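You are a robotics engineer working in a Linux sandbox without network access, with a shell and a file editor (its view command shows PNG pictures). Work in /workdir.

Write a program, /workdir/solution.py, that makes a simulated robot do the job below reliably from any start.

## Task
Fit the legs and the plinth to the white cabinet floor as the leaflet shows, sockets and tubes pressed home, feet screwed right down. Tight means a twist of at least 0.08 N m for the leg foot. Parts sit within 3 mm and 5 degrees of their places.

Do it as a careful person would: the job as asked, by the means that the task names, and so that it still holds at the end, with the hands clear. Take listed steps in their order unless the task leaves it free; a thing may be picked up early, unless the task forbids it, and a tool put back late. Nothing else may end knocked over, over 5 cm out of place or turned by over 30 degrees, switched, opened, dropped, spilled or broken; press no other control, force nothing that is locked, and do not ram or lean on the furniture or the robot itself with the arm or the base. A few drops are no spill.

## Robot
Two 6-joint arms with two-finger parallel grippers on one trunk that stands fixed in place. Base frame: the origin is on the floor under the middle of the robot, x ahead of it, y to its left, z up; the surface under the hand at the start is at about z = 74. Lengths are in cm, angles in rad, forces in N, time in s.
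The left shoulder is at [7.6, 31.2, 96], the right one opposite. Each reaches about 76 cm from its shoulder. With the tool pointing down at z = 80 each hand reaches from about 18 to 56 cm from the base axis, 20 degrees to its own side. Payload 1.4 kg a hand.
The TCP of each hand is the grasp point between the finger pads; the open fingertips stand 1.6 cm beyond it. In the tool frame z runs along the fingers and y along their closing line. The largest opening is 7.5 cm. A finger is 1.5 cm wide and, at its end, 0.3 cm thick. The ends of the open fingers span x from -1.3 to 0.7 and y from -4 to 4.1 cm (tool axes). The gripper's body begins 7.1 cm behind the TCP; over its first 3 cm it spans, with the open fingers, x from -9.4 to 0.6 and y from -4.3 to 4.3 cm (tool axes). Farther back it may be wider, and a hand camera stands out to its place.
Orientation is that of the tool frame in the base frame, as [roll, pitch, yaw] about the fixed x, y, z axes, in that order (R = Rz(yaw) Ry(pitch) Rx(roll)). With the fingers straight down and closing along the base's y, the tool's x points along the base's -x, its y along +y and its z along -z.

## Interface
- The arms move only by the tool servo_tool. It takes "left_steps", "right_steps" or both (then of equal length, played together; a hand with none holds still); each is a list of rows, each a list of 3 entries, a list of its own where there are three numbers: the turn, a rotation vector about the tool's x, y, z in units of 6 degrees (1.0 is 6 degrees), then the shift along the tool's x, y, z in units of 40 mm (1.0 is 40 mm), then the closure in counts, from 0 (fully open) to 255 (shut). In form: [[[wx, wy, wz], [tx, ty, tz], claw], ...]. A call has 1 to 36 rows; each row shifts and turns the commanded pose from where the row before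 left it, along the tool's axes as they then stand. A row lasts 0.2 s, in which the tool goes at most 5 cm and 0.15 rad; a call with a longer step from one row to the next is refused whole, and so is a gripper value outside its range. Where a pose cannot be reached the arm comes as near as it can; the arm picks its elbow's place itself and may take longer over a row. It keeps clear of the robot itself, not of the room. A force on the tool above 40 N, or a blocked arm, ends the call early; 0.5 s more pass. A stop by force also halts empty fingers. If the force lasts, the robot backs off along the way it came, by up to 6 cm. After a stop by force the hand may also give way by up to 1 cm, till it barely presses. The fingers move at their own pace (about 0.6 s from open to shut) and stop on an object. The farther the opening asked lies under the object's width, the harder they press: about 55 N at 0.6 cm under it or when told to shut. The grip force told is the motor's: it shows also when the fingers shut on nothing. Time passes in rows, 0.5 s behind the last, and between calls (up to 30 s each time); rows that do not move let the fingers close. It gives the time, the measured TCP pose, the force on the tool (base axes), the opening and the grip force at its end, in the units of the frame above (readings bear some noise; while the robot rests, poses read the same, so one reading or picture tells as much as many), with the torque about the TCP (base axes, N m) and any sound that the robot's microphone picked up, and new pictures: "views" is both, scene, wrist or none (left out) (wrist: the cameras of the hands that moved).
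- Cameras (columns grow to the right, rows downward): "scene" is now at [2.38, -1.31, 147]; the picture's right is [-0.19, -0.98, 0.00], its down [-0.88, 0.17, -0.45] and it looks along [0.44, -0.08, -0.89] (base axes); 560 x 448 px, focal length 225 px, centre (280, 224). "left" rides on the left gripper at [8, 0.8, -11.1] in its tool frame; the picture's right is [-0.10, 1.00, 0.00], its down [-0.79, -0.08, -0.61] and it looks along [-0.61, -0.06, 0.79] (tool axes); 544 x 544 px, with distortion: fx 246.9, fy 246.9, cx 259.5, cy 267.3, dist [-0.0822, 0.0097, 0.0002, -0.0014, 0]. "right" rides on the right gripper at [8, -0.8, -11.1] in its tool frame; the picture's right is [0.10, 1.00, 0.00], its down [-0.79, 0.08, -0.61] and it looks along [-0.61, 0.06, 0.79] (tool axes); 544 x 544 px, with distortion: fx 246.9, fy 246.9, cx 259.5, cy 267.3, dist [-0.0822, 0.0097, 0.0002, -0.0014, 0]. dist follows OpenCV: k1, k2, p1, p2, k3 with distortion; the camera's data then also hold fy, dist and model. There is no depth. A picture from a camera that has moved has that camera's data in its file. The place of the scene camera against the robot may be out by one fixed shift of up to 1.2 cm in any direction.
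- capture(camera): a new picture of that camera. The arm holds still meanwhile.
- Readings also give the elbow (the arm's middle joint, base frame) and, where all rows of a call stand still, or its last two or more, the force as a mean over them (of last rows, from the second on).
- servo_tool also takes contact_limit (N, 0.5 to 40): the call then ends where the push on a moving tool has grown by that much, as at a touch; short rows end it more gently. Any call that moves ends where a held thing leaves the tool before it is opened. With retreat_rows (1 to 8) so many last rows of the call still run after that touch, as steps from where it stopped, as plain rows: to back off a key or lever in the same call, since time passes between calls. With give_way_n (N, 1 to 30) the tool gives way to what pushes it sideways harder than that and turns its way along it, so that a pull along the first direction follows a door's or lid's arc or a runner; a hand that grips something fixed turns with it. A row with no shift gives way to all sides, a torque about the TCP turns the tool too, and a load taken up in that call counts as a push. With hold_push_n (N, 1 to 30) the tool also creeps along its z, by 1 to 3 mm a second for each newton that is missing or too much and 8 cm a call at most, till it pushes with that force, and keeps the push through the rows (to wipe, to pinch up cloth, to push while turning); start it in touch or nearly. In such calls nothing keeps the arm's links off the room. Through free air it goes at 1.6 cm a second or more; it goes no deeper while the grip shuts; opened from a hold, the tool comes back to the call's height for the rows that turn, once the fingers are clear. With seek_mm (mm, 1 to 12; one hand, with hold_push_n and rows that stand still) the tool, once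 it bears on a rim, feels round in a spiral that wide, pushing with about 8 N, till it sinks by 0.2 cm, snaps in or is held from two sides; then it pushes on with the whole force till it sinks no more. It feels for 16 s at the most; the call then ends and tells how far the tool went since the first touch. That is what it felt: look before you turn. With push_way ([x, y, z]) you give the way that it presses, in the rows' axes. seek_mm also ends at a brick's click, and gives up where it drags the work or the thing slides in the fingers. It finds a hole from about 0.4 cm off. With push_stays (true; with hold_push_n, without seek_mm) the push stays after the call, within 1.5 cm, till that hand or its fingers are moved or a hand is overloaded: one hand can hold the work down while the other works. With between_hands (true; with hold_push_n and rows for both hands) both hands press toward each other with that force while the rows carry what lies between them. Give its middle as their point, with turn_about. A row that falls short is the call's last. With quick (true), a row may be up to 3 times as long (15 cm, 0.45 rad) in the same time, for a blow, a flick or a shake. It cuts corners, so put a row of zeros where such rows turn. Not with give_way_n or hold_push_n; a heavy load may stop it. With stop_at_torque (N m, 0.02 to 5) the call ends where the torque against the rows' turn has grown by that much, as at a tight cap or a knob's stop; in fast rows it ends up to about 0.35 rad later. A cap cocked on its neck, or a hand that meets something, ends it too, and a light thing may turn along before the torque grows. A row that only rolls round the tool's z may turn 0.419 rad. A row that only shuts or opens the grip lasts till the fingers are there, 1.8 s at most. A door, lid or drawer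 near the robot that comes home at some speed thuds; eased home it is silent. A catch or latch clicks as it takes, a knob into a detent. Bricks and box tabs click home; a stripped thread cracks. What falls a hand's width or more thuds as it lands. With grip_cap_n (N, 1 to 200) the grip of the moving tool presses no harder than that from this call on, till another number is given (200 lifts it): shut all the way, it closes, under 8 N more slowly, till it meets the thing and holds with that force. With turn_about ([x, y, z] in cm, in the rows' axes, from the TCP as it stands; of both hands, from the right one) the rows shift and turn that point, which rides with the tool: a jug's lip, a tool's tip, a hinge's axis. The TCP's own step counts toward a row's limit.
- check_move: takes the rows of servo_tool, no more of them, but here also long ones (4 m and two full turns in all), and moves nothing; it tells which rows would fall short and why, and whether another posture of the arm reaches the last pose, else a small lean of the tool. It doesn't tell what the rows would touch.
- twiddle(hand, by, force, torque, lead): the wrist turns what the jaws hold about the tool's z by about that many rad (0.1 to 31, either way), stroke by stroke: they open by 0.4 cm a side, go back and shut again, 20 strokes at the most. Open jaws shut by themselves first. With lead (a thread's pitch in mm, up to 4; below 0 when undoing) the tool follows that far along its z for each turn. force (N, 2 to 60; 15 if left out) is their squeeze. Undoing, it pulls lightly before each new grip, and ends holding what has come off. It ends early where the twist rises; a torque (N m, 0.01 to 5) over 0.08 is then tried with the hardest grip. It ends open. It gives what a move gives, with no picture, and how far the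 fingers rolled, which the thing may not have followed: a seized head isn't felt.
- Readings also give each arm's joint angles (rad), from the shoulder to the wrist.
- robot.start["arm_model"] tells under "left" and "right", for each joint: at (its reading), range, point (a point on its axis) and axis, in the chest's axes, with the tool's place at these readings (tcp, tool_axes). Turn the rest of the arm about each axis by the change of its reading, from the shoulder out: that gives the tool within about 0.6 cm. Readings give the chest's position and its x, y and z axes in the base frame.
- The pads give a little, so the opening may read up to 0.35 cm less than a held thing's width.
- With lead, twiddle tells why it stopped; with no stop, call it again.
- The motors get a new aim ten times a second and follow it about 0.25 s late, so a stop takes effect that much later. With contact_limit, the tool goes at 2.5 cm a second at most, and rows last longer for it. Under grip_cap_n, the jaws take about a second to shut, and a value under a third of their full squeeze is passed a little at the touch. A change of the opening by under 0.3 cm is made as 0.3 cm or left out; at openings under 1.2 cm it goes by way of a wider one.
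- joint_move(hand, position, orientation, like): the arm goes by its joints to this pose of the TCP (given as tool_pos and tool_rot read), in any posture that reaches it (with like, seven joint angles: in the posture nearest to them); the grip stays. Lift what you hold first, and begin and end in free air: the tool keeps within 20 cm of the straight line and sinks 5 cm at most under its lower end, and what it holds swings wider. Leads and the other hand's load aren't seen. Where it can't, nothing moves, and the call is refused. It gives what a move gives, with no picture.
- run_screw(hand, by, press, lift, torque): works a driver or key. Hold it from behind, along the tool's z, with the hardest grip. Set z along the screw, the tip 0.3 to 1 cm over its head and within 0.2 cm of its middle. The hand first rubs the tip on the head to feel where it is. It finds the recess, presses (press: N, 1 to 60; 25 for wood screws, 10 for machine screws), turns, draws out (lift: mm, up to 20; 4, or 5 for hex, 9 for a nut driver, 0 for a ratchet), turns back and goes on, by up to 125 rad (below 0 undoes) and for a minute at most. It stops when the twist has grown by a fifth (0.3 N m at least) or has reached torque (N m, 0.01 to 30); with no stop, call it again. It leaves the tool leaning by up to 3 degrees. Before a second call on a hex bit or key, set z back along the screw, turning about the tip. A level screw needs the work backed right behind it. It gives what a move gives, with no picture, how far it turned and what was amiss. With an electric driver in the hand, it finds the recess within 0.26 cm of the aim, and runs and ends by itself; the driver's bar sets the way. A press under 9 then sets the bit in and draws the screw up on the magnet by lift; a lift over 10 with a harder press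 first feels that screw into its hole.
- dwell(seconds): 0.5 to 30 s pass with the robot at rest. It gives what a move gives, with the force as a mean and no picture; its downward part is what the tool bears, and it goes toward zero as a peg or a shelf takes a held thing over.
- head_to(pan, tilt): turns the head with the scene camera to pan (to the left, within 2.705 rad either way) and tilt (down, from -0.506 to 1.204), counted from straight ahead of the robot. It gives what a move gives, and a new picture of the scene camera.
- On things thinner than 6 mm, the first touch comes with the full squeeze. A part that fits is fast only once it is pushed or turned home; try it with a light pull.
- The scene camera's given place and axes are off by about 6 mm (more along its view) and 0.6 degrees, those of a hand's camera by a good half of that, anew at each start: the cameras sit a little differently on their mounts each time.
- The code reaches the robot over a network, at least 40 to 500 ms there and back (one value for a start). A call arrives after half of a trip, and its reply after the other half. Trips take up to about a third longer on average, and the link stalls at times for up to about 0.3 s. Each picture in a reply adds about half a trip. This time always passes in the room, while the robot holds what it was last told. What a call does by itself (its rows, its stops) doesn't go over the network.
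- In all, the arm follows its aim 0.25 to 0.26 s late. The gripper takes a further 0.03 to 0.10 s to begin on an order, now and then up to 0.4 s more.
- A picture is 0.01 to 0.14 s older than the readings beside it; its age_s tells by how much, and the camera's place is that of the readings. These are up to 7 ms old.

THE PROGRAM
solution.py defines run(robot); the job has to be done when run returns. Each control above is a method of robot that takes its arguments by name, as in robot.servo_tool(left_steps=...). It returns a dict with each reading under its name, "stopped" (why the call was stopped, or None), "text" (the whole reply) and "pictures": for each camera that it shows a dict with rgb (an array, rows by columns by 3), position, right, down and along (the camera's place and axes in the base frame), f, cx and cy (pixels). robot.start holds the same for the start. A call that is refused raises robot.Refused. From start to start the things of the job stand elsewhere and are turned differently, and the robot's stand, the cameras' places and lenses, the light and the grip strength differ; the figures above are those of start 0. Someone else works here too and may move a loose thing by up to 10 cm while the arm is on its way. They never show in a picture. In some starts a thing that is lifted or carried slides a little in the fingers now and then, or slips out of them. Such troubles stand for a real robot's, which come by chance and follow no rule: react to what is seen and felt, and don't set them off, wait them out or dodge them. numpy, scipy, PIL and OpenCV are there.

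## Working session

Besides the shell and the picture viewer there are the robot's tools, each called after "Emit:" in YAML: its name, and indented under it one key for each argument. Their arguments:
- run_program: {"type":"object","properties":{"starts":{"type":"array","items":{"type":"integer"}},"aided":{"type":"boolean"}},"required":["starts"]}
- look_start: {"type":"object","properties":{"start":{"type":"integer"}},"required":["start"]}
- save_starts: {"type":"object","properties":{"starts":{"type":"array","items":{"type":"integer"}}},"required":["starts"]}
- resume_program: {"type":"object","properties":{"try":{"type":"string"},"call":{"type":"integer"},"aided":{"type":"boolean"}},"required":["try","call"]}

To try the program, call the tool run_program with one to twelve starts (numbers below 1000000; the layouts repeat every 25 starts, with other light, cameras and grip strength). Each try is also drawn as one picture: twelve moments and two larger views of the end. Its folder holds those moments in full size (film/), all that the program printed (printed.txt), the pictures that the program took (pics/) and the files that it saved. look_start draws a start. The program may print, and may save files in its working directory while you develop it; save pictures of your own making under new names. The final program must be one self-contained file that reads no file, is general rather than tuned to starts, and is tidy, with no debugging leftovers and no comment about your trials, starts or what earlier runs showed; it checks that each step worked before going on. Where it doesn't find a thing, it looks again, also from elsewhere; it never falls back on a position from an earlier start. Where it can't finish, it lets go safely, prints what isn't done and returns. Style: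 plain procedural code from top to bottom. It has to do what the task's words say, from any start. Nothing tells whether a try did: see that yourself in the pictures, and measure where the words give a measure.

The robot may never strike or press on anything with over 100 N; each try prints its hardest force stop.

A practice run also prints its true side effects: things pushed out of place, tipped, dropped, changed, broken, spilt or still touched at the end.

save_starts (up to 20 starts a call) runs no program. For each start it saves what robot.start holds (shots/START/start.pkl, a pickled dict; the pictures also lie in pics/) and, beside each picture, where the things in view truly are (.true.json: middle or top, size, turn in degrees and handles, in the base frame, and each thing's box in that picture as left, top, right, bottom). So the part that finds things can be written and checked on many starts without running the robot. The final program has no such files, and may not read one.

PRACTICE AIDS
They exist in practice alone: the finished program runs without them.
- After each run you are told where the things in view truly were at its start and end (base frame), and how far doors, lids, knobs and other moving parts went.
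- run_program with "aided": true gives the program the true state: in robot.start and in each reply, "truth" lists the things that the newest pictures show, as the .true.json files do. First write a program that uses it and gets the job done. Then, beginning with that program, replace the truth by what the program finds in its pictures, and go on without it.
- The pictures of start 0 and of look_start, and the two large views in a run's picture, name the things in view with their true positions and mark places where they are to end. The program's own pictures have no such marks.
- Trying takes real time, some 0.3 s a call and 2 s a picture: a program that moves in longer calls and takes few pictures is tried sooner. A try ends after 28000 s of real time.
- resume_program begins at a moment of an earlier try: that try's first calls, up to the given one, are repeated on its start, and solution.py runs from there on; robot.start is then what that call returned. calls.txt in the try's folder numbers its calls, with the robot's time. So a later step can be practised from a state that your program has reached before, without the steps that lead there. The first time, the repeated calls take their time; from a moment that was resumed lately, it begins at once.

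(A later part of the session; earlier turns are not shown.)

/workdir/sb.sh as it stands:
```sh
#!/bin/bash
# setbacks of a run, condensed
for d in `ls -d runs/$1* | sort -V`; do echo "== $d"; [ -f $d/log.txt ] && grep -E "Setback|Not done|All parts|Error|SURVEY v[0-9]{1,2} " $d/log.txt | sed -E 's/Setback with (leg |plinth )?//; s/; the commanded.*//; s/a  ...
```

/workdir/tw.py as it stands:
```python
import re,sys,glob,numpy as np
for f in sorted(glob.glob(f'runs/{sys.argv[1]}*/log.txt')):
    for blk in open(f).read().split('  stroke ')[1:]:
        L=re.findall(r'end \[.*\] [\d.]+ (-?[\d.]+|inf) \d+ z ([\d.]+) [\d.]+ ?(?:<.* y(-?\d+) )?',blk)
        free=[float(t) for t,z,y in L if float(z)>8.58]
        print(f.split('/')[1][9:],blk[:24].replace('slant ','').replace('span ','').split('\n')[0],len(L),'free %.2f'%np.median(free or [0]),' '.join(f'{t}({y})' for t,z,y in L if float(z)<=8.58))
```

Emit:
run_program:
  starts: [14,17,9,12,20,24,36,48]
  aided: true

```text
start 14: the program ran to its end; ended at 2033 s after 791 calls; force stops 0; side effects: none; picture: runs/033_start14/film.png
truly, at the start (base frame, cm): plinth clip middle [67.8, -16.4, 75.7], turned -8.0 degrees; plinth clip middle [55.4, -46.7, 75.7], turned 28.0 degrees; plinth board middle [49.0, -55.6, 78.9], turned -180.0 degrees; leg socket middle [33.3, 10.6, 75.6], turned 25.0 degrees; leg tube middle [53.0, 8.0, 75.6], turned -180.0 degrees; leg foot middle [63.3, -36.7, 75.7], turned 1.0 degrees; leg socket middle [39.7, 24.7, 75.6], turned 112.0 degrees; leg tube middle [57.6, 16.3, 78.2], turned -94.0 degrees; leg socket middle [42.7, 6.5, 75.6], turned -170.0 degrees; leg tube middle [64.6, 10.6, 75.6], turned -174.0 degrees; leg foot middle [31.4, -24.6, 75.7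], turned 48.0 degrees; leg socket middle [51.8, 24.6, 75.6], turned 33.0 degrees; leg tube middle [64.0, 22.1, 75.6], turned -71.0 degrees; leg foot middle [66.5, -46.8, 75.7], turned -14.0 degrees; cabinet floor middle [49.5, -14.0, 74.9], turned -90.0 degrees
truly, at the end (base frame, cm): plinth clip middle [55.3, -24.6, 79.7], turned -90.0 degrees; plinth clip middle [55.4, -3.6, 79.7], turned -91.0 degrees; plinth board middle [58.6, -14.3, 80.7], turned -90.0 degrees; leg socket middle [54.7, -3.5, 76.4], turned 0.0 degrees; leg tube middle [41.0, -24.6, 80.4], turned -117.0 degrees; leg foot middle [54.7, -3.6, 84.1], turned -3.0 degrees; leg socket middle [41.0, -24.5, 76.5], turned 90.0 degrees; leg tube middle [54.7, -24.5, 80.4], turned -81.0 degrees; leg foot middle [41.0, -24.6, 84.2], turned -95.0 degrees; leg socket middle [54.7, -24.5, 76.5], turned 180.0 degrees; leg tube middle [41.0, -3.5, 80.4], turned 172.0 degrees; leg foot middle [54.7, -24.5, 84.2], turned -61.0 degrees; leg socket middle [41.0, -3.5, 76.5], turned 0.0 degrees; leg tube middle [54.7, -3.5, 80.4], turned 144.0 degrees; leg foot middle [41.0, -3.5, 84.2], turned -21.0 degrees

start 17: the program ran to its end; ended at 2327 s after 742 calls; force stops 0; side effects: none; picture: runs/033_start17/film.png
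truly, at the start (base frame, cm): plinth clip middle [57.5, -40.6, 75.7], turned 138.0 degrees; plinth clip middle [69.1, -44.3, 75.7], turned -8.0 degrees; plinth board middle [49.0, -55.6, 78.9], turned -180.0 degrees; leg socket middle [39.3, 12.8, 75.6], turned -26.0 degrees; leg tube middle [59.8, 8.3, 75.6], turned 160.0 degrees; leg foot middle [31.6, -23.8, 75.7], turned 142.0 degrees; leg socket middle [34.4, 23.8, 75.6], turned 131.0 degrees; leg tube middle [68.7, 13.4, 78.2], turned -77.0 degrees; leg foot middle [51.5, -40.3, 75.7], turned 139.0 degrees; leg socket middle [48.7, 7.9, 75.6], turned -59.0 degrees; leg tube middle [65.9, 27.2, 75.6], turned 76.0 degrees; leg foot middle [39.8, -66.2, 75.7], turned -2.0 degrees; leg socket middle [56.5, 29.2, 75.6], turned -108.0 degrees; leg tube middle [43.0, 42.0, 75.6], turned -6.0 degrees; leg foot middle [31.3, -36.7, 75.7], turned -21.0 degrees; cabinet floor middle [49.5, -14.0, 74.9], turned -90.0 degrees
truly, at the end (base frame, cm): plinth clip middle [55.3, -24.5, 79.7], turned -90.0 degrees; plinth clip middle [55.4, -3.5, 79.7], turned -90.0 degrees; plinth board middle [58.6, -14.2, 80.7], turned -90.0 degrees; leg socket middle [54.7, -24.5, 76.5], turned -90.0 degrees; leg tube middle [41.0, -3.5, 80.4], turned -54.0 degrees; leg foot middle [54.7, -3.5, 84.1], turned 135.0 degrees; leg socket middle [41.0, -24.5, 76.5], turned 90.0 degrees; leg tube middle [54.7, -24.5, 80.4], turned 42.0 degrees; leg foot middle [41.0, -3.5, 84.2], turned 136.0 degrees; leg socket middle [54.7, -3.5, 76.4], turned -90.0 degrees; leg tube middle [41.0, -24.5, 80.4], turned 107.0 degrees; leg foot middle [54.7, -24.5, 84.2], turned 58.0 degrees; leg socket middle [41.0, -3.5, 76.5], turned 0.0 degrees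; leg tube middle [54.7, -3.5, 80.4], turned -150.0 degrees; leg foot middle [41.0, -24.5, 84.2], turned -21.0 degrees

start 9: the program ran to its end; ended at 1771 s after 600 calls; force stops 1, the hardest at 42 N; side effects: none; picture: runs/033_start9/film.png
truly, at the start (base frame, cm): plinth clip middle [65.4, -40.3, 75.7], turned 51.0 degrees; plinth clip middle [44.6, -41.8, 75.7], turned 25.0 degrees; plinth board middle [39.0, -55.6, 78.9], turned -180.0 degrees; leg socket middle [28.3, 13.4, 75.6], turned -162.0 degrees; leg tube middle [51.8, 9.6, 78.2], turned -71.0 degrees; leg foot middle [34.5, -32.7, 75.7], turned 150.0 degrees; leg socket middle [28.0, 26.4, 75.6], turned 20.0 degrees; leg tube middle [47.8, 15.1, 78.2], turned -90.0 degrees; leg foot middle [35.4, -46.4, 76.5], turned -90.0 degrees; leg socket middle [37.7, 9.9, 75.6], turned 56.0 degrees; leg tube middle [48.1, 24.1, 75.6], turned -116.0 degrees; leg foot middle [22.1, -30.9, 75.7], turned 22.0 degrees; leg socket middle [38.8, 26.2, 75.6], turned -65.0 degrees; leg tube middle [34.5, 36.4, 75.6], turned -42.0 degrees; leg foot middle [27.6, -46.4, 76.5], turned -90.0 degrees; cabinet floor middle [39.5, -14.0, 74.9], turned -90.0 degrees
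truly, at the end (base frame, cm): plinth clip middle [45.3, -3.5, 79.7], turned -90.0 degrees; plinth clip middle [45.3, -24.5, 79.7], turned -90.0 degrees; plinth board middle [48.6, -13.9, 80.7], turned -90.0 degrees; leg socket middle [30.9, -24.5, 76.5], turned 180.0 degrees; leg tube middle [44.6, -24.5, 80.4], turned -91.0 degrees; leg foot middle [44.6, -24.5, 84.1], turned 120.0 degrees; leg socket middle [31.0, -3.5, 76.5], turned 0.0 degrees; leg tube middle [44.7, -3.5, 80.4], turned 67.0 degrees; leg foot middle [30.9, -24.5, 84.2], turned -78.0 degrees; leg socket middle [44.6, -24.5, 76.5], turned 90.0 degrees; leg tube middle [31.0, -3.5, 80.4], turned 60.0 degrees; leg foot middle [44.7, -3.5, 84.1], turned -131.0 degrees; leg socket middle [44.7, -3.5, 76.5], turned 90.0 degrees; leg tube middle [30.9, -24.5, 80.4], turned 120.0 degrees; leg foot middle [31.0, -3.5, 84.2], turned -90.0 degrees

start 12: the program ran to its end; ended at 1976 s after 628 calls; force stops 0; side effects: none; picture: runs/033_start12/film.png
truly, at the start (base frame, cm): plinth clip middle [24.0, -69.2, 75.7], turned -102.0 degrees; plinth clip middle [53.8, -50.0, 75.7], turned -2.0 degrees; plinth board middle [39.0, -60.6, 78.9], turned -180.0 degrees; leg socket middle [23.7, 10.1, 75.6], turned 55.0 degrees; leg tube middle [49.9, 6.0, 75.6], turned -160.0 degrees; leg foot middle [45.1, -39.1, 75.7], turned 79.0 degrees; leg socket middle [27.2, 27.0, 75.6], turned -30.0 degrees; leg tube middle [51.0, 14.0, 75.6], turned 13.0 degrees; leg socket middle [37.7, 4.6, 75.6], turned -177.0 degrees; leg tube middle [60.4, 22.8, 75.6], turned -167.0 degrees; leg foot middle [32.9, -38.5, 75.7], turned -140.0 degrees; leg socket middle [43.8, 24.1, 75.6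], turned 106.0 degrees; leg tube middle [46.0, 32.4, 75.6], turned 24.0 degrees; leg foot middle [22.4, -24.5, 75.7], turned 86.0 degrees; cabinet floor middle [39.5, -19.0, 74.9], turned -90.0 degrees
truly, at the end (base frame, cm): plinth clip middle [45.3, -29.5, 79.7], turned -90.0 degrees; plinth clip middle [45.4, -8.5, 79.7], turned -90.0 degrees; plinth board middle [48.6, -19.0, 80.7], turned -90.0 degrees; leg socket middle [44.7, -8.5, 76.4], turned 0.0 degrees; leg tube middle [31.0, -8.5, 80.4], turned 21.0 degrees; leg foot middle [44.7, -29.5, 84.1], turned 147.0 degrees; leg socket middle [31.0, -29.5, 76.5], turned 180.0 degrees; leg tube middle [44.7, -29.5, 80.4], turned -103.0 degrees; leg foot middle [31.0, -29.6, 84.2], turned 115.0 degrees; leg socket middle [44.7, -29.5, 76.4], turned 180.0 degrees; leg tube middle [31.0, -29.5, 80.4], turned -112.0 degrees; leg foot middle [31.0, -8.5, 84.2], turned -106.0 degrees; leg socket middle [31.0, -8.5, 76.5], turned 90.0 degrees; leg tube middle [44.7, -8.5, 80.4], turned 74.0 degrees; leg foot middle [44.7, -8.5, 84.1], turned -165.0 degrees

start 20: the program ran to its end; ended at 2350 s after 755 calls; force stops 1, the hardest at 40 N; side effects: none; picture: runs/033_start20/film.png
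truly, at the start (base frame, cm): plinth clip middle [30.2, -39.3, 75.7], turned -160.0 degrees; plinth clip middle [68.4, -26.4, 75.7], turned -1.0 degrees; plinth board middle [49.0, -50.6, 78.9], turned -180.0 degrees; leg socket middle [36.2, 20.0, 75.6], turned -90.0 degrees; leg tube middle [59.4, 12.0, 75.6], turned -33.0 degrees; leg foot middle [56.9, -33.3, 75.7], turned -72.0 degrees; leg socket middle [34.4, 30.8, 75.6], turned 87.0 degrees; leg tube middle [68.4, 13.0, 75.6], turned 59.0 degrees; leg foot middle [35.9, -28.6, 75.8], turned 113.0 degrees; leg socket middle [47.0, 14.9, 75.6], turned -82.0 degrees; leg tube middle [73.1, 24.1, 75.6], turned 140.0 degrees; leg foot middle [66.8, -41.8, 75.7], turned -145.0 degrees; leg socket middle [56.2, 24.4, 75.6], turned -54.0 degrees; leg tube middle [60.7, 33.4, 75.6], turned 173.0 degrees; leg foot middle [41.3, -61.7, 75.7], turned -23.0 degrees
truly, at the end (base frame, cm): plinth clip middle [55.4, -19.5, 79.7], turned -90.0 degrees; plinth clip middle [55.4, 1.5, 79.7], turned -90.0 degrees; plinth board middle [58.6, -9.2, 80.7], turned -90.0 degrees; leg socket middle [40.9, -19.5, 76.5], turned -180.0 degrees; leg tube middle [54.6, 1.5, 80.4], turned -149.0 degrees; leg foot middle [54.6, 1.5, 84.1], turned -45.0 degrees; leg socket middle [40.9, 1.5, 76.5], turned 90.0 degrees; leg tube middle [40.9, 1.5, 80.4], turned -140.0 degrees; leg foot middle [40.9, -19.6, 84.2], turned 104.0 degrees; leg socket middle [54.6, -19.5, 76.4], turned -90.0 degrees; leg tube middle [40.9, -19.6, 80.4], turned -79.0 degrees; leg foot middle [40.9, 1.5, 84.2], turned -136.0 degrees; leg socket middle [54.6, 1.5, 76.4], turned 0.0 degrees; leg tube middle [54.6, -19.5, 80.4], turned 129.0 degrees; leg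 foot middle [54.7, -19.5, 84.1], turned -23.0 degrees

start 24: the program ran to its end; ended at 2430 s after 852 calls; force stops 0; side effects: none; picture: runs/033_start24/film.png
truly, at the start (base frame, cm): plinth clip middle [64.5, -57.3, 75.7], turned 53.0 degrees; plinth clip middle [57.3, -39.1, 75.7], turned 151.0 degrees; plinth board middle [49.0, -50.6, 78.9], turned -180.0 degrees; leg socket middle [36.4, 13.4, 75.6], turned 77.0 degrees; leg tube middle [61.2, 14.9, 75.6], turned -97.0 degrees; leg foot middle [49.0, -28.2, 75.7], turned 142.0 degrees; leg socket middle [34.7, 23.0, 75.6], turned 139.0 degrees; leg tube middle [52.1, 23.6, 75.6], turned 93.0 degrees; leg foot middle [58.0, -31.0, 75.7], turned -171.0 degrees; leg socket middle [46.3, 11.5, 75.6], turned 84.0 degrees; leg tube middle [62.9, 29.4, 75.6], turned 173.0 degrees; leg foot middle [31.3, -13.1, 75.7], turned -92.0 degrees; leg socket middle [45.4, 25.2, 75.6], turned -97.0 degrees; leg tube middle [48.2, 34.1, 75.6], turned 31.0 degrees; leg foot middle [42.1, -60.2, 75.7], turned 4.0 degrees; cabinet floor middle [49.5, -9.0, 74.9], turned -90.0 degrees
truly, at the end (base frame, cm): plinth clip middle [55.4, 1.5, 79.7], turned -90.0 degrees; plinth clip middle [55.3, -19.5, 79.7], turned -90.0 degrees; plinth board middle [58.5, -9.0, 80.7], turned -90.0 degrees; leg socket middle [54.7, -19.5, 76.4], turned 0.0 degrees; leg tube middle [41.0, -19.5, 80.4], turned 104.0 degrees; leg foot middle [41.0, 1.5, 84.2], turned 17.0 degrees; leg socket middle [41.0, 1.5, 76.5], turned 90.0 degrees; leg tube middle [54.7, -19.5, 80.4], turned 133.0 degrees; leg foot middle [54.7, -19.5, 84.1], turned -163.0 degrees; leg socket middle [54.7, 1.5, 76.5], turned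 0.0 degrees; leg tube middle [41.0, 1.5, 80.4], turned -172.0 degrees; leg foot middle [54.7, 1.5, 84.2], turned -120.0 degrees; leg socket middle [41.0, -19.5, 76.5], turned -180.0 degrees; leg tube middle [54.7, 1.5, 80.4], turned -149.0 degrees; leg foot middle [41.0, -19.5, 84.2], turned 34.0 degrees

start 36: the program ran to its end; ended at 1970 s after 716 calls; force stops 0; side effects: none; picture: runs/033_start36/film.png
truly, at the start (base frame, cm): plinth clip middle [56.5, -36.4, 75.7], turned 70.0 degrees; plinth clip middle [32.0, -29.4, 75.7], turned 28.0 degrees; plinth board middle [49.0, -45.6, 78.9], turned -180.0 degrees; leg socket middle [39.9, 25.9, 75.6], turned -52.0 degrees; leg tube middle [77.6, 21.1, 75.6], turned -9.0 degrees; leg foot middle [45.4, -28.6, 76.5], turned -90.0 degrees; leg socket middle [43.3, 42.8, 75.6], turned -140.0 degrees; leg tube middle [62.9, 21.1, 75.6], turned 125.0 degrees; leg foot middle [32.0, -38.2, 75.7], turned 61.0 degrees; leg socket middle [44.9, 16.4, 75.6], turned 16.0 degrees; leg tube middle [63.1, 31.3, 75.6], turned 113.0 degrees; leg foot middle [29.3, -12.4, 75.7], turned 157.0 degrees; leg socket middle [52.8, 35.4, 75.6], turned 112.0 degrees; leg tube middle [67.0, 42.3, 75.6], turned 148.0 degrees; leg foot middle [32.0, -21.6, 75.7], turned -76.0 degrees; cabinet floor middle [49.5, -4.0, 74.9], turned -90.0 degrees
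truly, at the end (base frame, cm): plinth clip middle [55.4, 6.5, 79.7], turned -90.0 degrees; plinth clip middle [55.4, -14.5, 79.7], turned -90.0 degrees; plinth board middle [58.6, -4.0, 80.7], turned -90.0 degrees; leg socket middle [41.0, 6.5, 76.5], turned -90.0 degrees; leg tube middle [54.7, 6.5, 80.4], turned 90.0 degrees; leg foot middle [41.0, 6.5, 84.2], turned 165.0 degrees; leg socket middle [41.0, -14.5, 76.5], turned 90.0 degrees; leg tube middle [54.7, -14.5, 80.4], turned -76.0 degrees; leg foot middle [41.0, -14.6, 84.2], turned -44.0 degrees; leg socket middle [54.7, -14.5, 76.4], turned 0.0 degrees; leg tube middle [41.0, -14.6, 80.4], turned 27.0 degrees; leg foot middle [54.7, -14.5, 84.1], turned 160.0 degrees; leg socket middle [54.7, 6.5, 76.4], turned 90.0 degrees; leg tube middle [41.0, 6.5, 80.4], turned -73.0 degrees; leg foot middle [54.7, 6.5, 84.1], turned -53.0 degrees

start 48: the program ran to its end; ended at 1989 s after 625 calls; force stops 0; side effects: none; picture: runs/033_start48/film.png
truly, at the start (base frame, cm): plinth clip middle [62.6, -10.6, 75.7], turned 144.0 degrees; plinth clip middle [49.1, -36.8, 75.7], turned 20.0 degrees; plinth board middle [44.0, -55.6, 78.9], turned -180.0 degrees; leg socket middle [35.9, 10.0, 75.6], turned 161.0 degrees; leg tube middle [63.3, 3.1, 75.6], turned -87.0 degrees; leg foot middle [25.9, -30.5, 75.7], turned 110.0 degrees; leg socket middle [31.3, 19.2, 75.6], turned -92.0 degrees; leg tube middle [61.1, 14.7, 75.6], turned 129.0 degrees; leg foot middle [59.7, -43.0, 75.7], turned -97.0 degrees; leg socket middle [46.0, 9.9, 75.6], turned 69.0 degrees; leg tube middle [48.7, 22.7, 75.6], turned -56.0 degrees; leg foot middle [56.4, -35.8, 75.7], turned -97.0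 degrees; leg socket middle [40.4, 24.4, 75.6], turned 178.0 degrees; leg tube middle [71.2, 22.0, 75.6], turned 147.0 degrees; leg foot middle [45.7, -67.1, 75.7], turned -159.0 degrees; cabinet floor middle [44.5, -14.0, 74.9], turned -90.0 degrees
truly, at the end (base frame, cm): plinth clip middle [50.3, -3.5, 79.7], turned -90.0 degrees; plinth clip middle [50.2, -24.5, 79.7], turned -90.0 degrees; plinth board middle [53.4, -14.1, 80.7], turned -90.0 degrees; leg socket middle [49.6, -24.5, 76.4], turned 90.0 degrees; leg tube middle [35.9, -3.5, 80.4], turned -172.0 degrees; leg foot middle [35.9, -24.6, 84.2], turned 122.0 degrees; leg socket middle [35.9, -24.5, 76.5], turned -90.0 degrees; leg tube middle [49.6, -3.5, 80.4], turned 128.0 degrees; leg foot middle [35.9, -3.5, 84.1], turned -101.0 degrees; leg socket middle [35.9, -3.5, 76.4], turned 0.0 degrees; leg tube middle [49.6, -24.5, 80.4], turned 135.0 degrees; leg foot middle [49.6, -24.5, 84.1], turned -94.0 degrees; leg socket middle [49.6, -3.5, 76.4], turned 90.0 degrees; leg tube middle [35.9, -24.6, 80.4], turned -101.0 degrees; leg foot middle [49.6, -3.5, 84.1], turned -104.0 degrees
```

```bash
cd /workdir && cp -r src src_bak11 && ./sb.sh 033 | cut -c1-200; python3 tw.py 033 | cut -c1-200
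```

```text
== runs/033_start9
 48 179 SURVEY v21 [4, 4, 2, 4, 1] mouth [2.39 2.29 5.26 5.91]
 51 194 socket 1: the leg socket is not where it was
 58 215 SURVEY v24 [4, 4, 2, 4, 1] mouth [2.39 2.29 5.26 5.91]
 249 677 clip 1: a move was stopped in row 4 (right hand): the force on the tool passed its limit at 42 N (the readings are from after the stop)
 600 1770 All parts are fitted.
== runs/033_start12
 39 176 SURVEY v17 [4, 4, 2, 4, 1] mouth [3.73 1.07 1.96 3.76]
 42 190 socket 1: the leg socket is not where it was
 53 229 SURVEY v22 [4, 4, 2, 4, 1] mouth [3.73 1.96 3.76 2.15]
 628 1976 All parts are fitted.
== runs/033_start14
 41 153 SURVEY v19 [4, 4, 2, 4, 1] mouth [2.98 1.28 1.31 2.26]
 44 168 socket 1: the leg socket is not where it was
 51 188 SURVEY v22 [4, 4, 2, 4, 1] mouth [2.98 1.28 1.31 2.26]
 2 247 636 tube 4: the leg tube has not gone home
 791 2033 All parts are fitted.
== runs/033_start17
 45 190 SURVEY v20 [4, 4, 2, 4, 1] mouth [1.53 0.73 4.64 2.01]
 2 229 691 tube 3: the leg tube has not gone home
 742 2326 All parts are fitted.
== runs/033_start20
 41 162 SURVEY v19 [4, 4, 2, 4, 1] mouth [1.08 1.23 0.67 2.08]
 45 180 socket 1: the leg socket is not where it was
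 54 208 SURVEY v23 [4, 4, 2, 4, 1] mouth [1.08 1.23 0.67 2.08]
 143 427 socket 4: the leg socket has not gone home
 215 629 tube 3: a move was stopped in row 6 (left hand): the held thing left the tool
 231 692 SURVEY v52 [0, 2, 2, 4, 1] mouth [2.59 0.59]
 285 849 SURVEY v63 [0, 1, 2, 4, 1] mouth [3.27]
 340 997 SURVEY v74 [0, 0, 1, 4, 1] mouth []
 733 2294 board 1: the plinth does not hang in its place
 755 2350 All parts are fitted.
== runs/033_start24
 42 173 SURVEY v18 [4, 4, 2, 4, 1] mouth [1.8 1.55 1.78 4.58]
 374 955 SURVEY v60 [0, 0, 1, 4, 1] mouth []
 395 1020 SURVEY v66 [0, 0, 1, 4, 1] mouth []
 411 1072 SURVEY v71 [0, 0, 1, 4, 1] mouth []
 852 2430 All parts are fitted.
== runs/033_start36
 41 156 SURVEY v19 [4, 4, 2, 4, 1] mouth [2.99 2.54 2.71 2.66]
 716 1970 All parts are fitted.
== runs/033_start48
 45 174 SURVEY v21 [4, 4, 2, 4, 1] mouth [-0.8 3.19 1.32 2.3 ]
 625 1989 All parts are fitted.
12 right 5 190 9 free 0.11 0.05(-102) 0.51(147) 0.42(147)
12 right 5 190 9 free 0.11 0.14(-55) 0.51(-165) 0.56(-165)
12 right 0 190 9 free 0.11 0.1(-133) 0.52(115) 0.55(115)
12 right 0 190 9 free 0.09 0.1(6) 0.42(-106) 0.44(-106)
14 right 10 190 9 free 0.08 0.11(51) 0.33(-61) 0.37(-61)
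14 right 45 120 14 free 0.11 0.09(120) 0.27(1) 0.42(-3) 0.41(-3)
14 right 0 190 11 free 0.08 0.16(-95) 0.21(-95) 0.24(-95) 0.29(-95)
14 right 5 190 10 free 0.09 0.07(88) 0.21(-21) 0.32(-21) 0.31(-21)
17 right 10 190 9 free 0.10 0.08(168) 0.44(58) 0.35(58)
17 right 45 120 15 free 0.09 0.06(-105) 0.27(136) 0.13(135) 0.17(135) 0.34(135)
17 right 0 190 9 free 0.10 0.04(92) 0.38(-21) 0.35(-21)
17 right 5 190 10 free 0.12 0.11(-113) 0.28(136) 0.3(136) 0.35(136)
20 right 30 140 12 free 0.09 0.1(157) 0.06(16) 0.31(-23) 0.32(-23)
20 left 40 100 16 free 0.11 0.11(96) 0.13(-4) 0.36(-46) 0.34(-46)
20 right 0 190 9 free 0.10 0.44(104) 0.29(104)
20 left 5 190 9 free 0.09 0.11(-24) 0.4(-136) 0.37(-136)
24 right 30 120 15 free 0.14 0.11(-37) 0.19(-156) 0.19(-163) 0.42(-163) 0.53(-163)
24 left 40 100 16 free 0.15 0.09(24) 0.14(-76) 0.38(-120) 0.4(-120)
24 right 0 190 11 free 0.10 0.03(147) 0.16(34) 0.18(34) 0.29(34) 0.29(34)
24 left 5 190 9 free 0.14 0.14(127) 0.4(17) 0.36(17)
36 right 30 130 13 free 0.10 0.1(-58) 0.22(173) 0.44(160) 0.45(160)
36 left 35 110 15 free 0.12 0.08(68) 0.13(-41) 0.48(-53) 0.6(-53)
36 right 0 190 11 free 0.11 0.12(68) 0.11(-44) 0.26(-44) 0.39(-44) 0.32(-44)
36 left 0 190 11 free 0.08 0.11(-83) 0.14(165) 0.21(165) 0.35(165) 0.36(165)
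48 right 10 190 9 free 0.11 0.13(16) 0.52(-94) 0.5(-94)
48 right 35 120 14 free 0.10 0.09(15) 0.29(-104) 0.15(-104) 0.26(-104)
48 right 0 190 9 free 0.09 0.34(122) 0.45(122)
48 right 5 190 9 free 0.08 0.11(10) 0.44(-101) 0.42(-101)
9 right 0 190 9 free 0.08 0.11(-130) 0.32(120) 0.37(120)
9 right 10 190 9 free 0.08 0.06(-18) 0.35(-131) 0.32(-131)
9 right 0 190 9 free 0.08 0.07(33) 0.34(-78) 0.3(-78)
9 right 0 190 9 free 0.08 0.12(22) 0.25(-90) 0.24(-90)
```

```bash
cd /workdir && cat src/l_plinth.py
```

```text
# ---------------------------------------------------------------- the plinth
# One hand can't hold the plinth upright as far out as its place. So it is first stood between
# the legs; there each hand pinches one end, askew.

PLINTH_SEAT = shift([8.55, 0, PLINTH.home])
PLINTH_STANDS = shift([[x, 0, FLOOR_TOP] for x in (-3, -2, -1)])
SLOTS = np.array([[0, 10.5, 4], [0, -10.5, 4]])
ENDS = np.array([[0, 15, 4], [0, -15, 4]])
LEG_HEIGHT = FOOT.home + FOOT.height - FLOOR_TOP


def clip_yaw(clip):
    """Look from both sides how far a clip is turned on its tube."""
    poses, views = seats(CLIP, clip.seat) @ turn(Z, np.arange(0, 360, 3) * DEG), []
    for _ in range(3):
        sides = np.array([-Y, Y]) @ clip.pose[:3, :3].T
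        look_at(spot(clip.pose, [3.2, 0, 2.5]) + 1.6 * sides, unit(sides + 1.3 * Z), 14, views, 2)
        signs = [np.maximum(sign, 0.3 * sign) for sign in (part_signs(view, [clip]) for view in views)]
        edges = [(edge_maps(view, *cells(view, middle(clip))[::-1].astype(int)), view.unexplained) for view in views]
        best = best_match(views, signs, CLIP, poses, CELL, edges)
        print(f'  clip {clip.seat} v{DEV.n - 1} {len(views)} yaw {np.arctan2(best.pose[1, 0], best.pose[0, 0]) / DEG:.0f} merit {best.merit:.1f}', versus(CLIP, best.pose))  #D
        if best.merit > 10:
            break
    pose = max(poses, key=lambda pose: pose[:3, 0] @ best.pose[:3, 0])
    fits = [fit(view, CLIP, pose, spread([0.05] * 3, [0, 0, 6]), [clip]) for view in views] + [(pose, 0.1)]
    tab = sum(share ** 4 * pose[:3, 0] for pose, share in fits)
    yaw = np.arctan2(tab[1], tab[0])
    clip.pose = seats(CLIP, clip.seat)[0] @ turn(Z, yaw)
    print(f'  fine yaw {yaw / DEG:.0f}')  #D
    return yaw


def plan_nudge(clip, yaw):
    """The arm, and the poses of its shut fingers, that push a clip's tab round toward the plinth's side."""
    side, tube = np.sign(yaw), shift(LEGS[clip.seat])
    goal = make_thing(CLIP, clip.pose @ turn(Z, -side * min(abs(yaw), 50 * DEG)))
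    tips = spot(tube @ turn(Z, yaw + side * np.linspace(55 * DEG, 15 * DEG - min(abs(yaw), 50 * DEG), 40)), [3.2, 0, 6.4])
    heading, slant, roll = (a.ravel() * DEG for a in np.meshgrid(range(-120, 121, 10), range(0, 76, 5), range(0, 360, 15)))
    hands = turn(Z, heading) @ turn(Y, -slant) @ turn(Z, roll) @ DOWN @ shift([0.1, 0, -1.45])
    best = Record(cost=np.inf)
    for arm in job.arms:
        costs = sum(joint_strain(arm, shift(tip) @ hands) for tip in (tips[0] + HOVER * Z, tips[0], tips[-1]))
        costs = with_crowding(costs + slant ** 2 + parked(arm), arm, shift(tips[0]) @ hands, 0, job.things + job.bench)
        for tip in tips[[15, 30]]:
            costs = with_crowding(costs, arm, shift(tip) @ hands, 0, all_but(clip))
        if costs.min() < best.cost:
            best = Record(cost=costs.min(), arm=arm, poses=shift(tips) @ hands[costs.argmin()])
    if np.isinf(best.cost):
        raise Setback("the fingertips don't reach the clip's tab")
    gaps = arm_gaps(best.arm, posture(best.arm, best.poses, -0.1), 0, [goal])[0]
    print(f'  nudge {best.arm.name} cost {best.cost:.1f} z', best.poses[0][:3, 2], 'y', best.poses[0][:3, 1], np.argmax(gaps <= max(gaps.min(), 0)))  #D
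    return best.arm, best.poses[:1 + np.argmax(gaps <= max(gaps.min(), 0))]


def square_clip(clip):
    """A clip is free to turn on its tube; see that its tab faces the plinth's place."""
    for _ in range(8):
        yaw = clip_yaw(clip)
        if abs(yaw) < 10 * DEG:
            return
        arm, poses = plan_nudge(clip, yaw)
        ready_fingers(arm, 0)
        travel(arm, shift(HOVER * Z) @ poses[0], rest=0)
        land(arm, poses[0], height=HOVER)
        follow(arm, posture(arm, poses[::-2][::-1], -0.1))
        follow(arm, posture(arm, poses[:-13:-4], -0.1), rest=0)
        follow(arm, upward_path(arm, HOVER), rest=0)
    raise Setback("a plinth clip does not face the plinth's side")


def plan_pinch(arm, plinth):
    """Choose how a hand takes its end of the plinth: as squarely and as deep as its reach allows."""
    heading, slant, bite = (a.ravel() for a in np.meshgrid(np.arange(0, 46, 2.5) * DEG, np.arange(40, 76, 5) * DEG, [1.1, 1.5, 1.9]))
    depth = (PLINTH.high[0] * np.sin(heading) + bite) / np.cos(heading)
    widths = PLINTH.high[0] * np.cos(heading) + depth * np.sin(heading)
    grasps = (shift(np.outer(arm.side * (15 - depth), Y) + 6.5 * Z) @ turn(Z, arm.side * (heading - 90 * DEG))
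              @ shift(np.outer(arm.side * widths / 2, Y)) @ turn(Y, -slant) @ DOWN @ shift([0.85, 0, -1.6]))
    places = np.array([plinth.pose, PLINTH_SEAT, shift(X) @ PLINTH_SEAT, PLINTH_STANDS[-1]])
    costs = strain(arm, places[:, None] @ grasps, LEG_HEIGHT + 1.5).mean(0) + (heading / (20 * DEG)) ** 2 + 3 / bite ** 2
    for place in places[:2]:
        costs = with_crowding(costs, arm, place @ grasps, widths + 0.8, all_but(plinth))
    if np.isinf(costs.min()):
        raise Setback(f"the {arm.name} hand can't reach the end of the plinth")
    print(f'  fork {arm.name} {heading[costs.argmin()] / DEG:.0f} {slant[costs.argmin()] / DEG:.0f} {bite[costs.argmin()]} cost {costs.min():.1f}')  #D
    arm.grip, arm.width = inv(grasps[costs.argmin()]), widths[costs.argmin()]


def joined(poses):
    """The plinth's pose from two, each of which is right at one end."""
    left, right = map(spot, poses, ENDS)
    along = unit(left - right)
    front = unit(np.cross(along, sum(poses)[:3, 2]))
    return frame(front, along, np.cross(front, along), (left + right) / 2) @ shift(-ENDS.mean(0))


def end_signs(view, pose, shifts):
    """How well the plinth's near end fits the picture and the cabinet floor, for each of these shifts.

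    Its lower and upper edge are the first that are met from its middle outward, but the lower
    one does not show against the side of the cabinet floor, which is of the same board.
    """
    end, eye, signs = 15 * view.arm.side, spot(inv(pose), spot(view.pose)), []
    for height, outward in [(0, -1), (PLINTH.height, 1)]:
        ladder = np.arange(-2.6, 3, 0.04)
        rungs = plane_grid(height + outward * ladder, np.linspace(0.4, 1.2, 9), end)[..., [1, 2, 0]]
        colours = np.log(colours_at(view, project(view, apply(pose, rungs))).mean(1) + 15)
        colours += colours - colours.mean(1, keepdims=True)
        steps = norm(colours[4:] - colours[:-4], axis=1)
        first = steps / (steps + 0.05 + np.maximum.accumulate(np.r_[np.full(7, 0.1), steps[:-7]]))
        corners = shifts @ pose[:3, :3] + [0.8, end, height]
        seen_at = eye[2] + (corners[..., 2] - eye[2]) * (end - eye[1]) / (corners[..., 1] - eye[1])
        signs.append(np.interp(outward * (seen_at - height), ladder[2:-2], first))
    lower = spot(pose, [0.8, end, 0]) + shifts
    gap = lower[..., 2] - FLOOR_TOP
    merged = (abs(MAP[0, 0, 1] + CELL * cells(view, lower)[..., 0]) > FLOOR_HALF[1] - 0.15) & (gap < 0.15)
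    return np.maximum(signs[0], 0.45 * merged) + signs[1] + np.interp(gap, [-0.4, -0.05, 0.05, 0.2], [-1, 0.15, 0.15, 0])


def place_plinth(plinth, views):
    """The plinth's pose by a view of each end, and the least share of its edges that were found."""
    shifts = plane_grid(np.arange(-1.5, 1.51, 0.05), np.arange(-2, 2.01, 0.04), 0)[..., [2, 0, 1]]
    poses = [fit(view, PLINTH, plinth.pose, spread([0.3, 0.3, 0.3], [0, 2, 0]), [plinth])[0] for view in views]
    for _ in range(2):
        poses = [shift((spot(plinth.pose, end) - spot(pose, end)) * [0, 1, 1]) @ pose for pose, end in zip(poses, ENDS)]
        signs = [end_signs(view, pose, shifts) - abs(shifts) @ [0, 0.15, 0.15] for view, pose in zip(views, poses)]
        along = sum(sign.max(1) for sign in signs).argmax()
        pose = joined([shift(shifts[along, sign[along].argmax()]) @ pose for pose, sign in zip(poses, signs)])
        poses, shares = zip(*(fit(view, PLINTH, pose, spread([0.25, 0.1, 0.05], [0, 2, 0.5]), [plinth]) for view in views))
    return joined(poses), min(shares)


def see_plinth(plinth):
    """Set the plinth's pose by what each hand's camera shows of its own end."""
    pose, share = place_plinth(plinth, [hand_view(arm) for arm in job.arms])
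    print(f'    see v{DEV.n - 1} {share:.2f}', mmdeg(step_to(plinth.pose, pose)), 'seat', mmdeg(step_to(PLINTH_SEAT, pose)), versus(PLINTH, pose))  #D
    if share < 0.35:
        job.things.remove(plinth)
        raise Setback("the plinth is not where it should be")
    plinth.pose = pose


def regrip(plinth):
    """See how the plinth sits in both hands."""
    see_plinth(plinth)
    for arm in job.arms:
        arm.grip = inv(tool_pose(arm)) @ plinth.pose


def both_hold():
    return min(arm.opening for arm in job.arms) > 1


def bear(plinth, pose, rows, **options):
    """Carry the plinth in both hands straight to a pose."""
    poses = nudged(plinth.pose, np.outer(eased(rows), step_to(plinth.pose, pose)))
    paths = {arm: posture(arm, poses @ inv(arm.grip), -0.1) for arm in job.arms}
    if any(np.isnan(path).any() for path in paths.values()):
        raise Setback("a pose is out of reach")
    follow_together(paths, **options)
    if not both_hold():
        job.things.remove(plinth)
        raise Setback("the plinth slipped from the hands")
    plinth.pose = joined([load_pose(arm) for arm in job.arms])
    plinth_note(plinth, pose)  #D
    if options.get("picture"):
        regrip(plinth)


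def off_seat(plinth):
    return apply(plinth.pose, SLOTS) - apply(PLINTH_SEAT, SLOTS)


def hooked(plinth):
    return np.all((off_seat(plinth) > -1.2) & (off_seat(plinth) < [0.4, 1.2, PLINTH.entry - 0.5]))


def lift_over(plinth, goal, **options):
    """Carry the plinth up and over the legs, till it is above a goal."""
    for pose in (plinth.pose, goal):
        bear(plinth, shift((FLOOR_TOP + LEG_HEIGHT + 1.5 - pose[2, 3]) * Z) @ pose, 16, **options)


def hook_on(plinth):
    """Draw the plinth's back against the tabs and let its slots down on them."""
    lift_over(plinth, shift(1.2 * X) @ PLINTH_SEAT, picture=True)
    for aside, pull in [(0, 0.4), (0, 0.7), (0.25, 0.55), (-0.25, 0.55), (0, 1.0)]:
        entry = shift([0, aside, PLINTH.entry]) @ PLINTH_SEAT @ turn(Y, -2 * DEG)
        bear(plinth, shift([1.2, 0, 2.4]) @ entry, 12, picture=True)
        bear(plinth, shift([0.7, 0, 1.2]) @ entry, 4)
        bear(plinth, shift([-pull, 0, 1.0]) @ entry, 5, rest=1)
        bear(plinth, shift([-pull, 0, -1.3]) @ entry, 8, rest=1, picture=True)
        if hooked(plinth):
            return
        bear(plinth, shift(1.2 * Z) @ entry, 6, rest=1)
    raise Setback("the plinth's slots do not go onto the tabs")


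def let_down(plinth):
    """Lower the hooked plinth onto the cabinet floor, midway in the play of its slots."""
    aside = 0
    for _ in range(4):
        bear(plinth, shift([0, aside, 0.8]) @ PLINTH_SEAT, 4, rest=1)
        bear(plinth, shift([0, aside, -0.6]) @ PLINTH_SEAT, 6, rest=1, picture=True)
        if abs(plinth.pose[1, 3]) < 0.12 and off_seat(plinth)[:, 2].max() < 0.2:
            break
        aside -= 0.8 * plinth.pose[1, 3]


def pinch(plinth):
    """Take the plinth by both ends."""
    for arm in sorted(job.arms, key=parked):
        plan_pinch(arm, plinth)
        ready_fingers(arm, arm.width + 1.5)
        take_up_command(arm)
        follow(arm, route(arm, posture(arm, shift(1.3 * HOVER * Z) @ plinth.pose @ inv(arm.grip), 0)))
    see_plinth(plinth)
    for arm in job.arms:
        land(arm, plinth.pose @ inv(arm.grip), height=HOVER)
    job.squeeze = 20
    for arm in job.arms:
        arm.claw = closure(0)
    play({arm: [arm.command] * 5 for arm in job.arms}, picture=True)
    regrip(plinth)
    for arm in job.arms:
        arm.thrust = PLINTH.weight / 2 * Z - 4 * arm.side * Y


def release_both():
    for arm in job.arms:
        arm.thrust = 0
    play({arm: [arm.motor] * 2 for arm in job.arms})
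    for arm in job.arms:
        arm.claw = closure(arm.opening + 0.8)
    play({arm: [arm.command] * 3 for arm in job.arms})
    job.squeeze = 200
    follow_together({arm: upward_path(arm, 1.3 * HOVER) for arm in job.arms}, picture=True)


def hang_plinth(plinth):
    """Hang the plinth on the clips; if that fails, stand it between the legs again."""
    pinch(plinth)
    try:
        if not hooked(plinth):
            hook_on(plinth)
        let_down(plinth)
    except Setback:
        if both_hold():
            lift_over(plinth, PLINTH_STANDS[-1])
            bear(plinth, shift(-0.3 * Z) @ PLINTH_STANDS[-1], 16)
        raise
    finally:
        release_both()
    see_plinth(plinth)
    if np.any(abs(off_seat(plinth)) > [0.3, 0.21, 0.3]):
        raise Setback("the plinth does not hang in its place")
    plinth.seat, plinth.fast = 0, True


def fit_plinth():
    if not any(abs(middle(plinth)[:2]).max() < 12 for plinth in loose(PLINTH)):
        put_down(*bring(PLINTH, PLINTH_STANDS))
    plinth = loose(PLINTH)[0]
    if middle(plinth)[0] < LEGS[0, 0]:
        for leg in range(CLIP.count):
            square_clip(seated(CLIP, leg))
    hang_plinth(plinth)
```

```bash
cd /workdir && for s in 14 17 20 9 12 24 36 48; do echo == $s; grep -a "see v" runs/033_start$s/log.txt | tail -n +5 | cut -c1-150; done
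```

```text
== 14
 781 2005     see v142 0.58 [-0.3 0.5 0.8 | 0.1 0.5 -0.0] seat [14.8 0.4 53.8 | 1.4 -3.1 -0.2] <0.1 1.1 -0.0 y-90 t4/3>
 784 2012     see v144 0.62 [0.4 1.0 -0.4 | 0.1 -0.4 -0.1] seat [1.2 0.9 16.4 | 0.3 -4.1 -0.0] <0.7 1.6 -0.4 y-90 t4/4>
 786 2016     see v146 0.55 [-0.8 0.4 -0.2 | -0.2 0.3 0.2] seat [1.3 -1.1 -0.4 | -0.1 -0.6 -0.1] <-0.2 2.0 -0.3 y-90 t1/1>
 789 2021     see v148 0.64 [0.4 0.3 0.1 | 0.3 -0.2 -0.1] seat [1.7 -0.9 -0.3 | 0.1 -0.9 -0.2] <-0.0 2.0 -0.3 y-90 t1/1>
== 17
 732 2292     see v138 0.55 [1.0 -0.3 0.5 | -0.0 -0.4 0.0] seat [14.1 -0.0 48.1 | 1.4 -3.1 -0.5] <0.4 -0.2 0.2 y-90 t3/3>
 735 2301     see v140 0.47 [-0.6 1.3 0.0 | -0.0 0.2 0.0] seat [-0.1 1.5 16.7 | -0.1 -3.0 0.1] <0.3 0.5 -0.1 y-90 t3/3>
 737 2306     see v142 0.47 [-0.8 0.5 -0.1 | -0.2 0.2 0.0] seat [0.5 -1.1 -0.2 | -0.2 -0.0 -0.2] <0.5 1.1 -0.2 y-90 t0/0>
 740 2313     see v144 0.56 [0.7 -0.8 -0.1 | 0.3 -0.0 -0.0] seat [1.2 -1.9 -0.3 | 0.1 -0.0 -0.2] <0.1 0.0 -0.3 y-90 t0/0>
== 20
 725 2274     see v153 0.66 [0.4 -0.4 0.7 | 0.0 -0.4 0.1] seat [14.0 -1.2 50.5 | 0.0 -3.2 0.3] <0.3 0.8 -0.3 y-90 t3/3>
 728 2282     see v155 0.64 [-0.0 -0.2 -0.6 | -0.2 -0.1 -0.1] seat [0.4 0.1 16.0 | -0.2 -3.2 0.1] <0.7 0.3 0.2 y-90 t3/3>
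 730 2287     see v157 0.59 [-1.6 1.8 0.3 | -0.1 1.1 0.3] seat [0.2 -0.1 0.1 | -0.0 0.7 0.2] <0.8 2.0 0.0 y-90 t0/1>
 733 2294     see v159 0.63 [0.7 -3.0 -0.4 | 0.0 -0.8 -0.4] seat [0.9 -3.0 -0.3 | -0.0 -0.1 -0.2] <0.8 -1.0 -0.3 y-90 t0/0>
 743 2312     see v161 0.67 [0.2 0.2 -0.0 | 0.1 -0.1 0.1] seat [1.2 -2.9 -0.3 | 0.1 -0.2 -0.2] <1.0 -1.0 -0.3 y-90 t0/0>
 748 2326     see v163 0.50 [-0.7 0.2 1.0 | -0.2 -0.0 0.2] seat [0.5 -2.7 0.6 | -0.1 -0.3 -0.0] <0.3 -0.6 0.6 y-90 t0/0>
 750 2331     see v165 0.54 [0.1 1.2 -0.4 | -0.0 0.9 0.3] seat [1.4 -0.4 -0.3 | -0.1 -0.0 0.3] <0.3 1.7 -0.3 y-90 t0/0>
 753 2338     see v167 0.63 [0.5 -1.1 -0.1 | 0.2 -0.5 -0.2] seat [1.8 -1.5 -0.5 | 0.1 -0.6 0.1] <0.4 0.4 -0.4 y-90 t0/1>
== 9
 590 1742     see v123 0.47 [-0.6 -0.1 0.5 | 0.1 0.2 -0.1] seat [13.1 0.1 50.2 | 0.4 -2.4 -0.3] <1.1 -0.3 0.3 y-90 t2/2>
 593 1748     see v125 0.51 [0.5 -0.0 -0.4 | -0.1 -0.5 0.0] seat [1.1 -0.7 15.6 | 0.2 -3.6 -0.1] <0.1 -0.9 -0.2 y-90 t3/4>
 595 1753     see v127 0.46 [-0.4 0.1 0.4 | 0.0 0.2 -0.1] seat [1.2 0.1 0.1 | -0.1 -0.1 -0.1] <0.1 -0.8 0.1 y-90 t0/0>
 598 1758     see v129 0.56 [-0.3 2.0 -0.1 | 0.5 0.5 0.0] seat [0.8 2.1 -0.0 | 0.4 0.4 -0.1] <0.2 0.8 -0.1 y-90 t0/1>
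== 12
 618 1943     see v125 0.57 [-0.6 -0.3 0.6 | 0.1 0.4 -0.0] seat [12.7 -1.7 50.2 | 0.3 -2.4 -0.1] <-0.4 0.0 -0.6 y-90 t2/2>
 621 1952     see v127 0.49 [0.3 -0.4 -0.4 | -0.3 -0.2 -0.0] seat [0.1 -1.9 15.2 | -0.4 -3.2 -0.0] <0.3 0.4 -0.6 y-90 t2/3>
 623 1956     see v129 0.54 [-1.1 1.0 0.7 | 0.1 0.4 0.0] seat [1.3 0.6 0.1 | 0.1 -0.3 -0.1] <0.1 0.6 0.1 y-90 t0/0>
 626 1963     see v131 0.53 [0.1 -0.6 -0.3 | -0.1 -0.2 0.0] seat [1.4 0.1 -0.2 | -0.0 -0.5 -0.0] <-0.1 0.1 -0.1 y-90 t0/0>
== 24
 842 2399     see v155 0.50 [1.5 -0.5 1.4 | 0.0 -0.1 -0.1] seat [14.0 -2.0 52.0 | -0.8 -2.9 0.0] <0.6 0.7 0.2 y-90 t3/3>
 845 2407     see v157 0.57 [-1.1 -0.3 -1.0 | -0.2 0.5 0.1] seat [0.2 -1.1 16.2 | 0.0 -3.2 0.2] <0.5 -0.1 -0.7 y-90 t3/3>
 847 2411     see v159 0.56 [-0.7 -0.1 0.8 | -0.1 0.2 0.0] seat [0.5 -0.5 -0.0 | -0.1 -0.3 -0.3] <0.3 -0.4 -0.0 y-90 t0/0>
 850 2417     see v161 0.56 [0.3 -0.3 -0.4 | 0.0 0.1 -0.1] seat [0.8 -0.8 -0.4 | -0.1 -0.2 -0.3] <0.7 -0.8 -0.4 y-90 t0/0>
== 36
 704 1936     see v137 0.57 [1.1 -0.8 0.9 | 0.1 -0.7 -0.2] seat [12.5 -2.0 47.3 | -0.5 -3.0 -0.1] <-0.0 0.4 -0.6 y-90 t2/3>
 707 1943     see v139 0.55 [-0.9 0.6 -0.1 | 0.0 0.3 -0.0] seat [0.0 0.9 17.7 | 0.4 -3.2 -0.1] <-0.7 0.6 -0.1 y-90 t3/3>
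 709 1948     see v141 0.52 [-0.2 -1.0 0.3 | -0.1 0.2 0.0] seat [0.2 -1.2 -0.1 | 0.1 -0.4 -0.1] <-0.2 -0.3 -1.1 y-90 t1/0>
 711 1953     see v143 0.57 [-0.8 -0.9 -0.2 | 0.1 0.7 -0.0] seat [0.9 -0.3 -0.1 | 0.1 -0.1 -0.1] <-0.2 -0.4 -0.1 y-90 t0/0>
 714 1958     see v145 0.54 [0.2 -0.2 -0.2 | -0.2 -0.0 0.1] seat [1.1 -0.5 -0.3 | -0.1 -0.1 0.1] <-0.0 -0.4 -0.3 y-90 t0/0>
== 48
 615 1957     see v130 0.47 [0.5 1.5 0.1 | 0.4 -0.1 0.1] seat [17.2 1.6 51.3 | 0.4 -3.5 0.0] <0.2 1.2 -0.5 y-90 t3/4>
 618 1965     see v132 0.45 [0.2 -0.3 0.4 | -0.2 -0.8 0.1] seat [0.4 -0.5 15.5 | -0.1 -4.1 -0.1] <-0.1 0.6 -0.3 y-90 t3/4>
 620 1970     see v134 0.52 [-1.3 0.2 0.0 | 0.1 1.2 0.0] seat [-0.1 -0.5 0.0 | 0.1 0.7 -0.1] <0.5 0.4 -0.0 y-90 t1/1>
 623 1976     see v136 0.60 [0.6 0.9 -0.7 | -0.1 -0.9 -0.1] seat [0.5 0.4 -0.6 | 0.0 -0.3 -0.2] <1.3 1.4 -0.6 y-90 t0/0>
```

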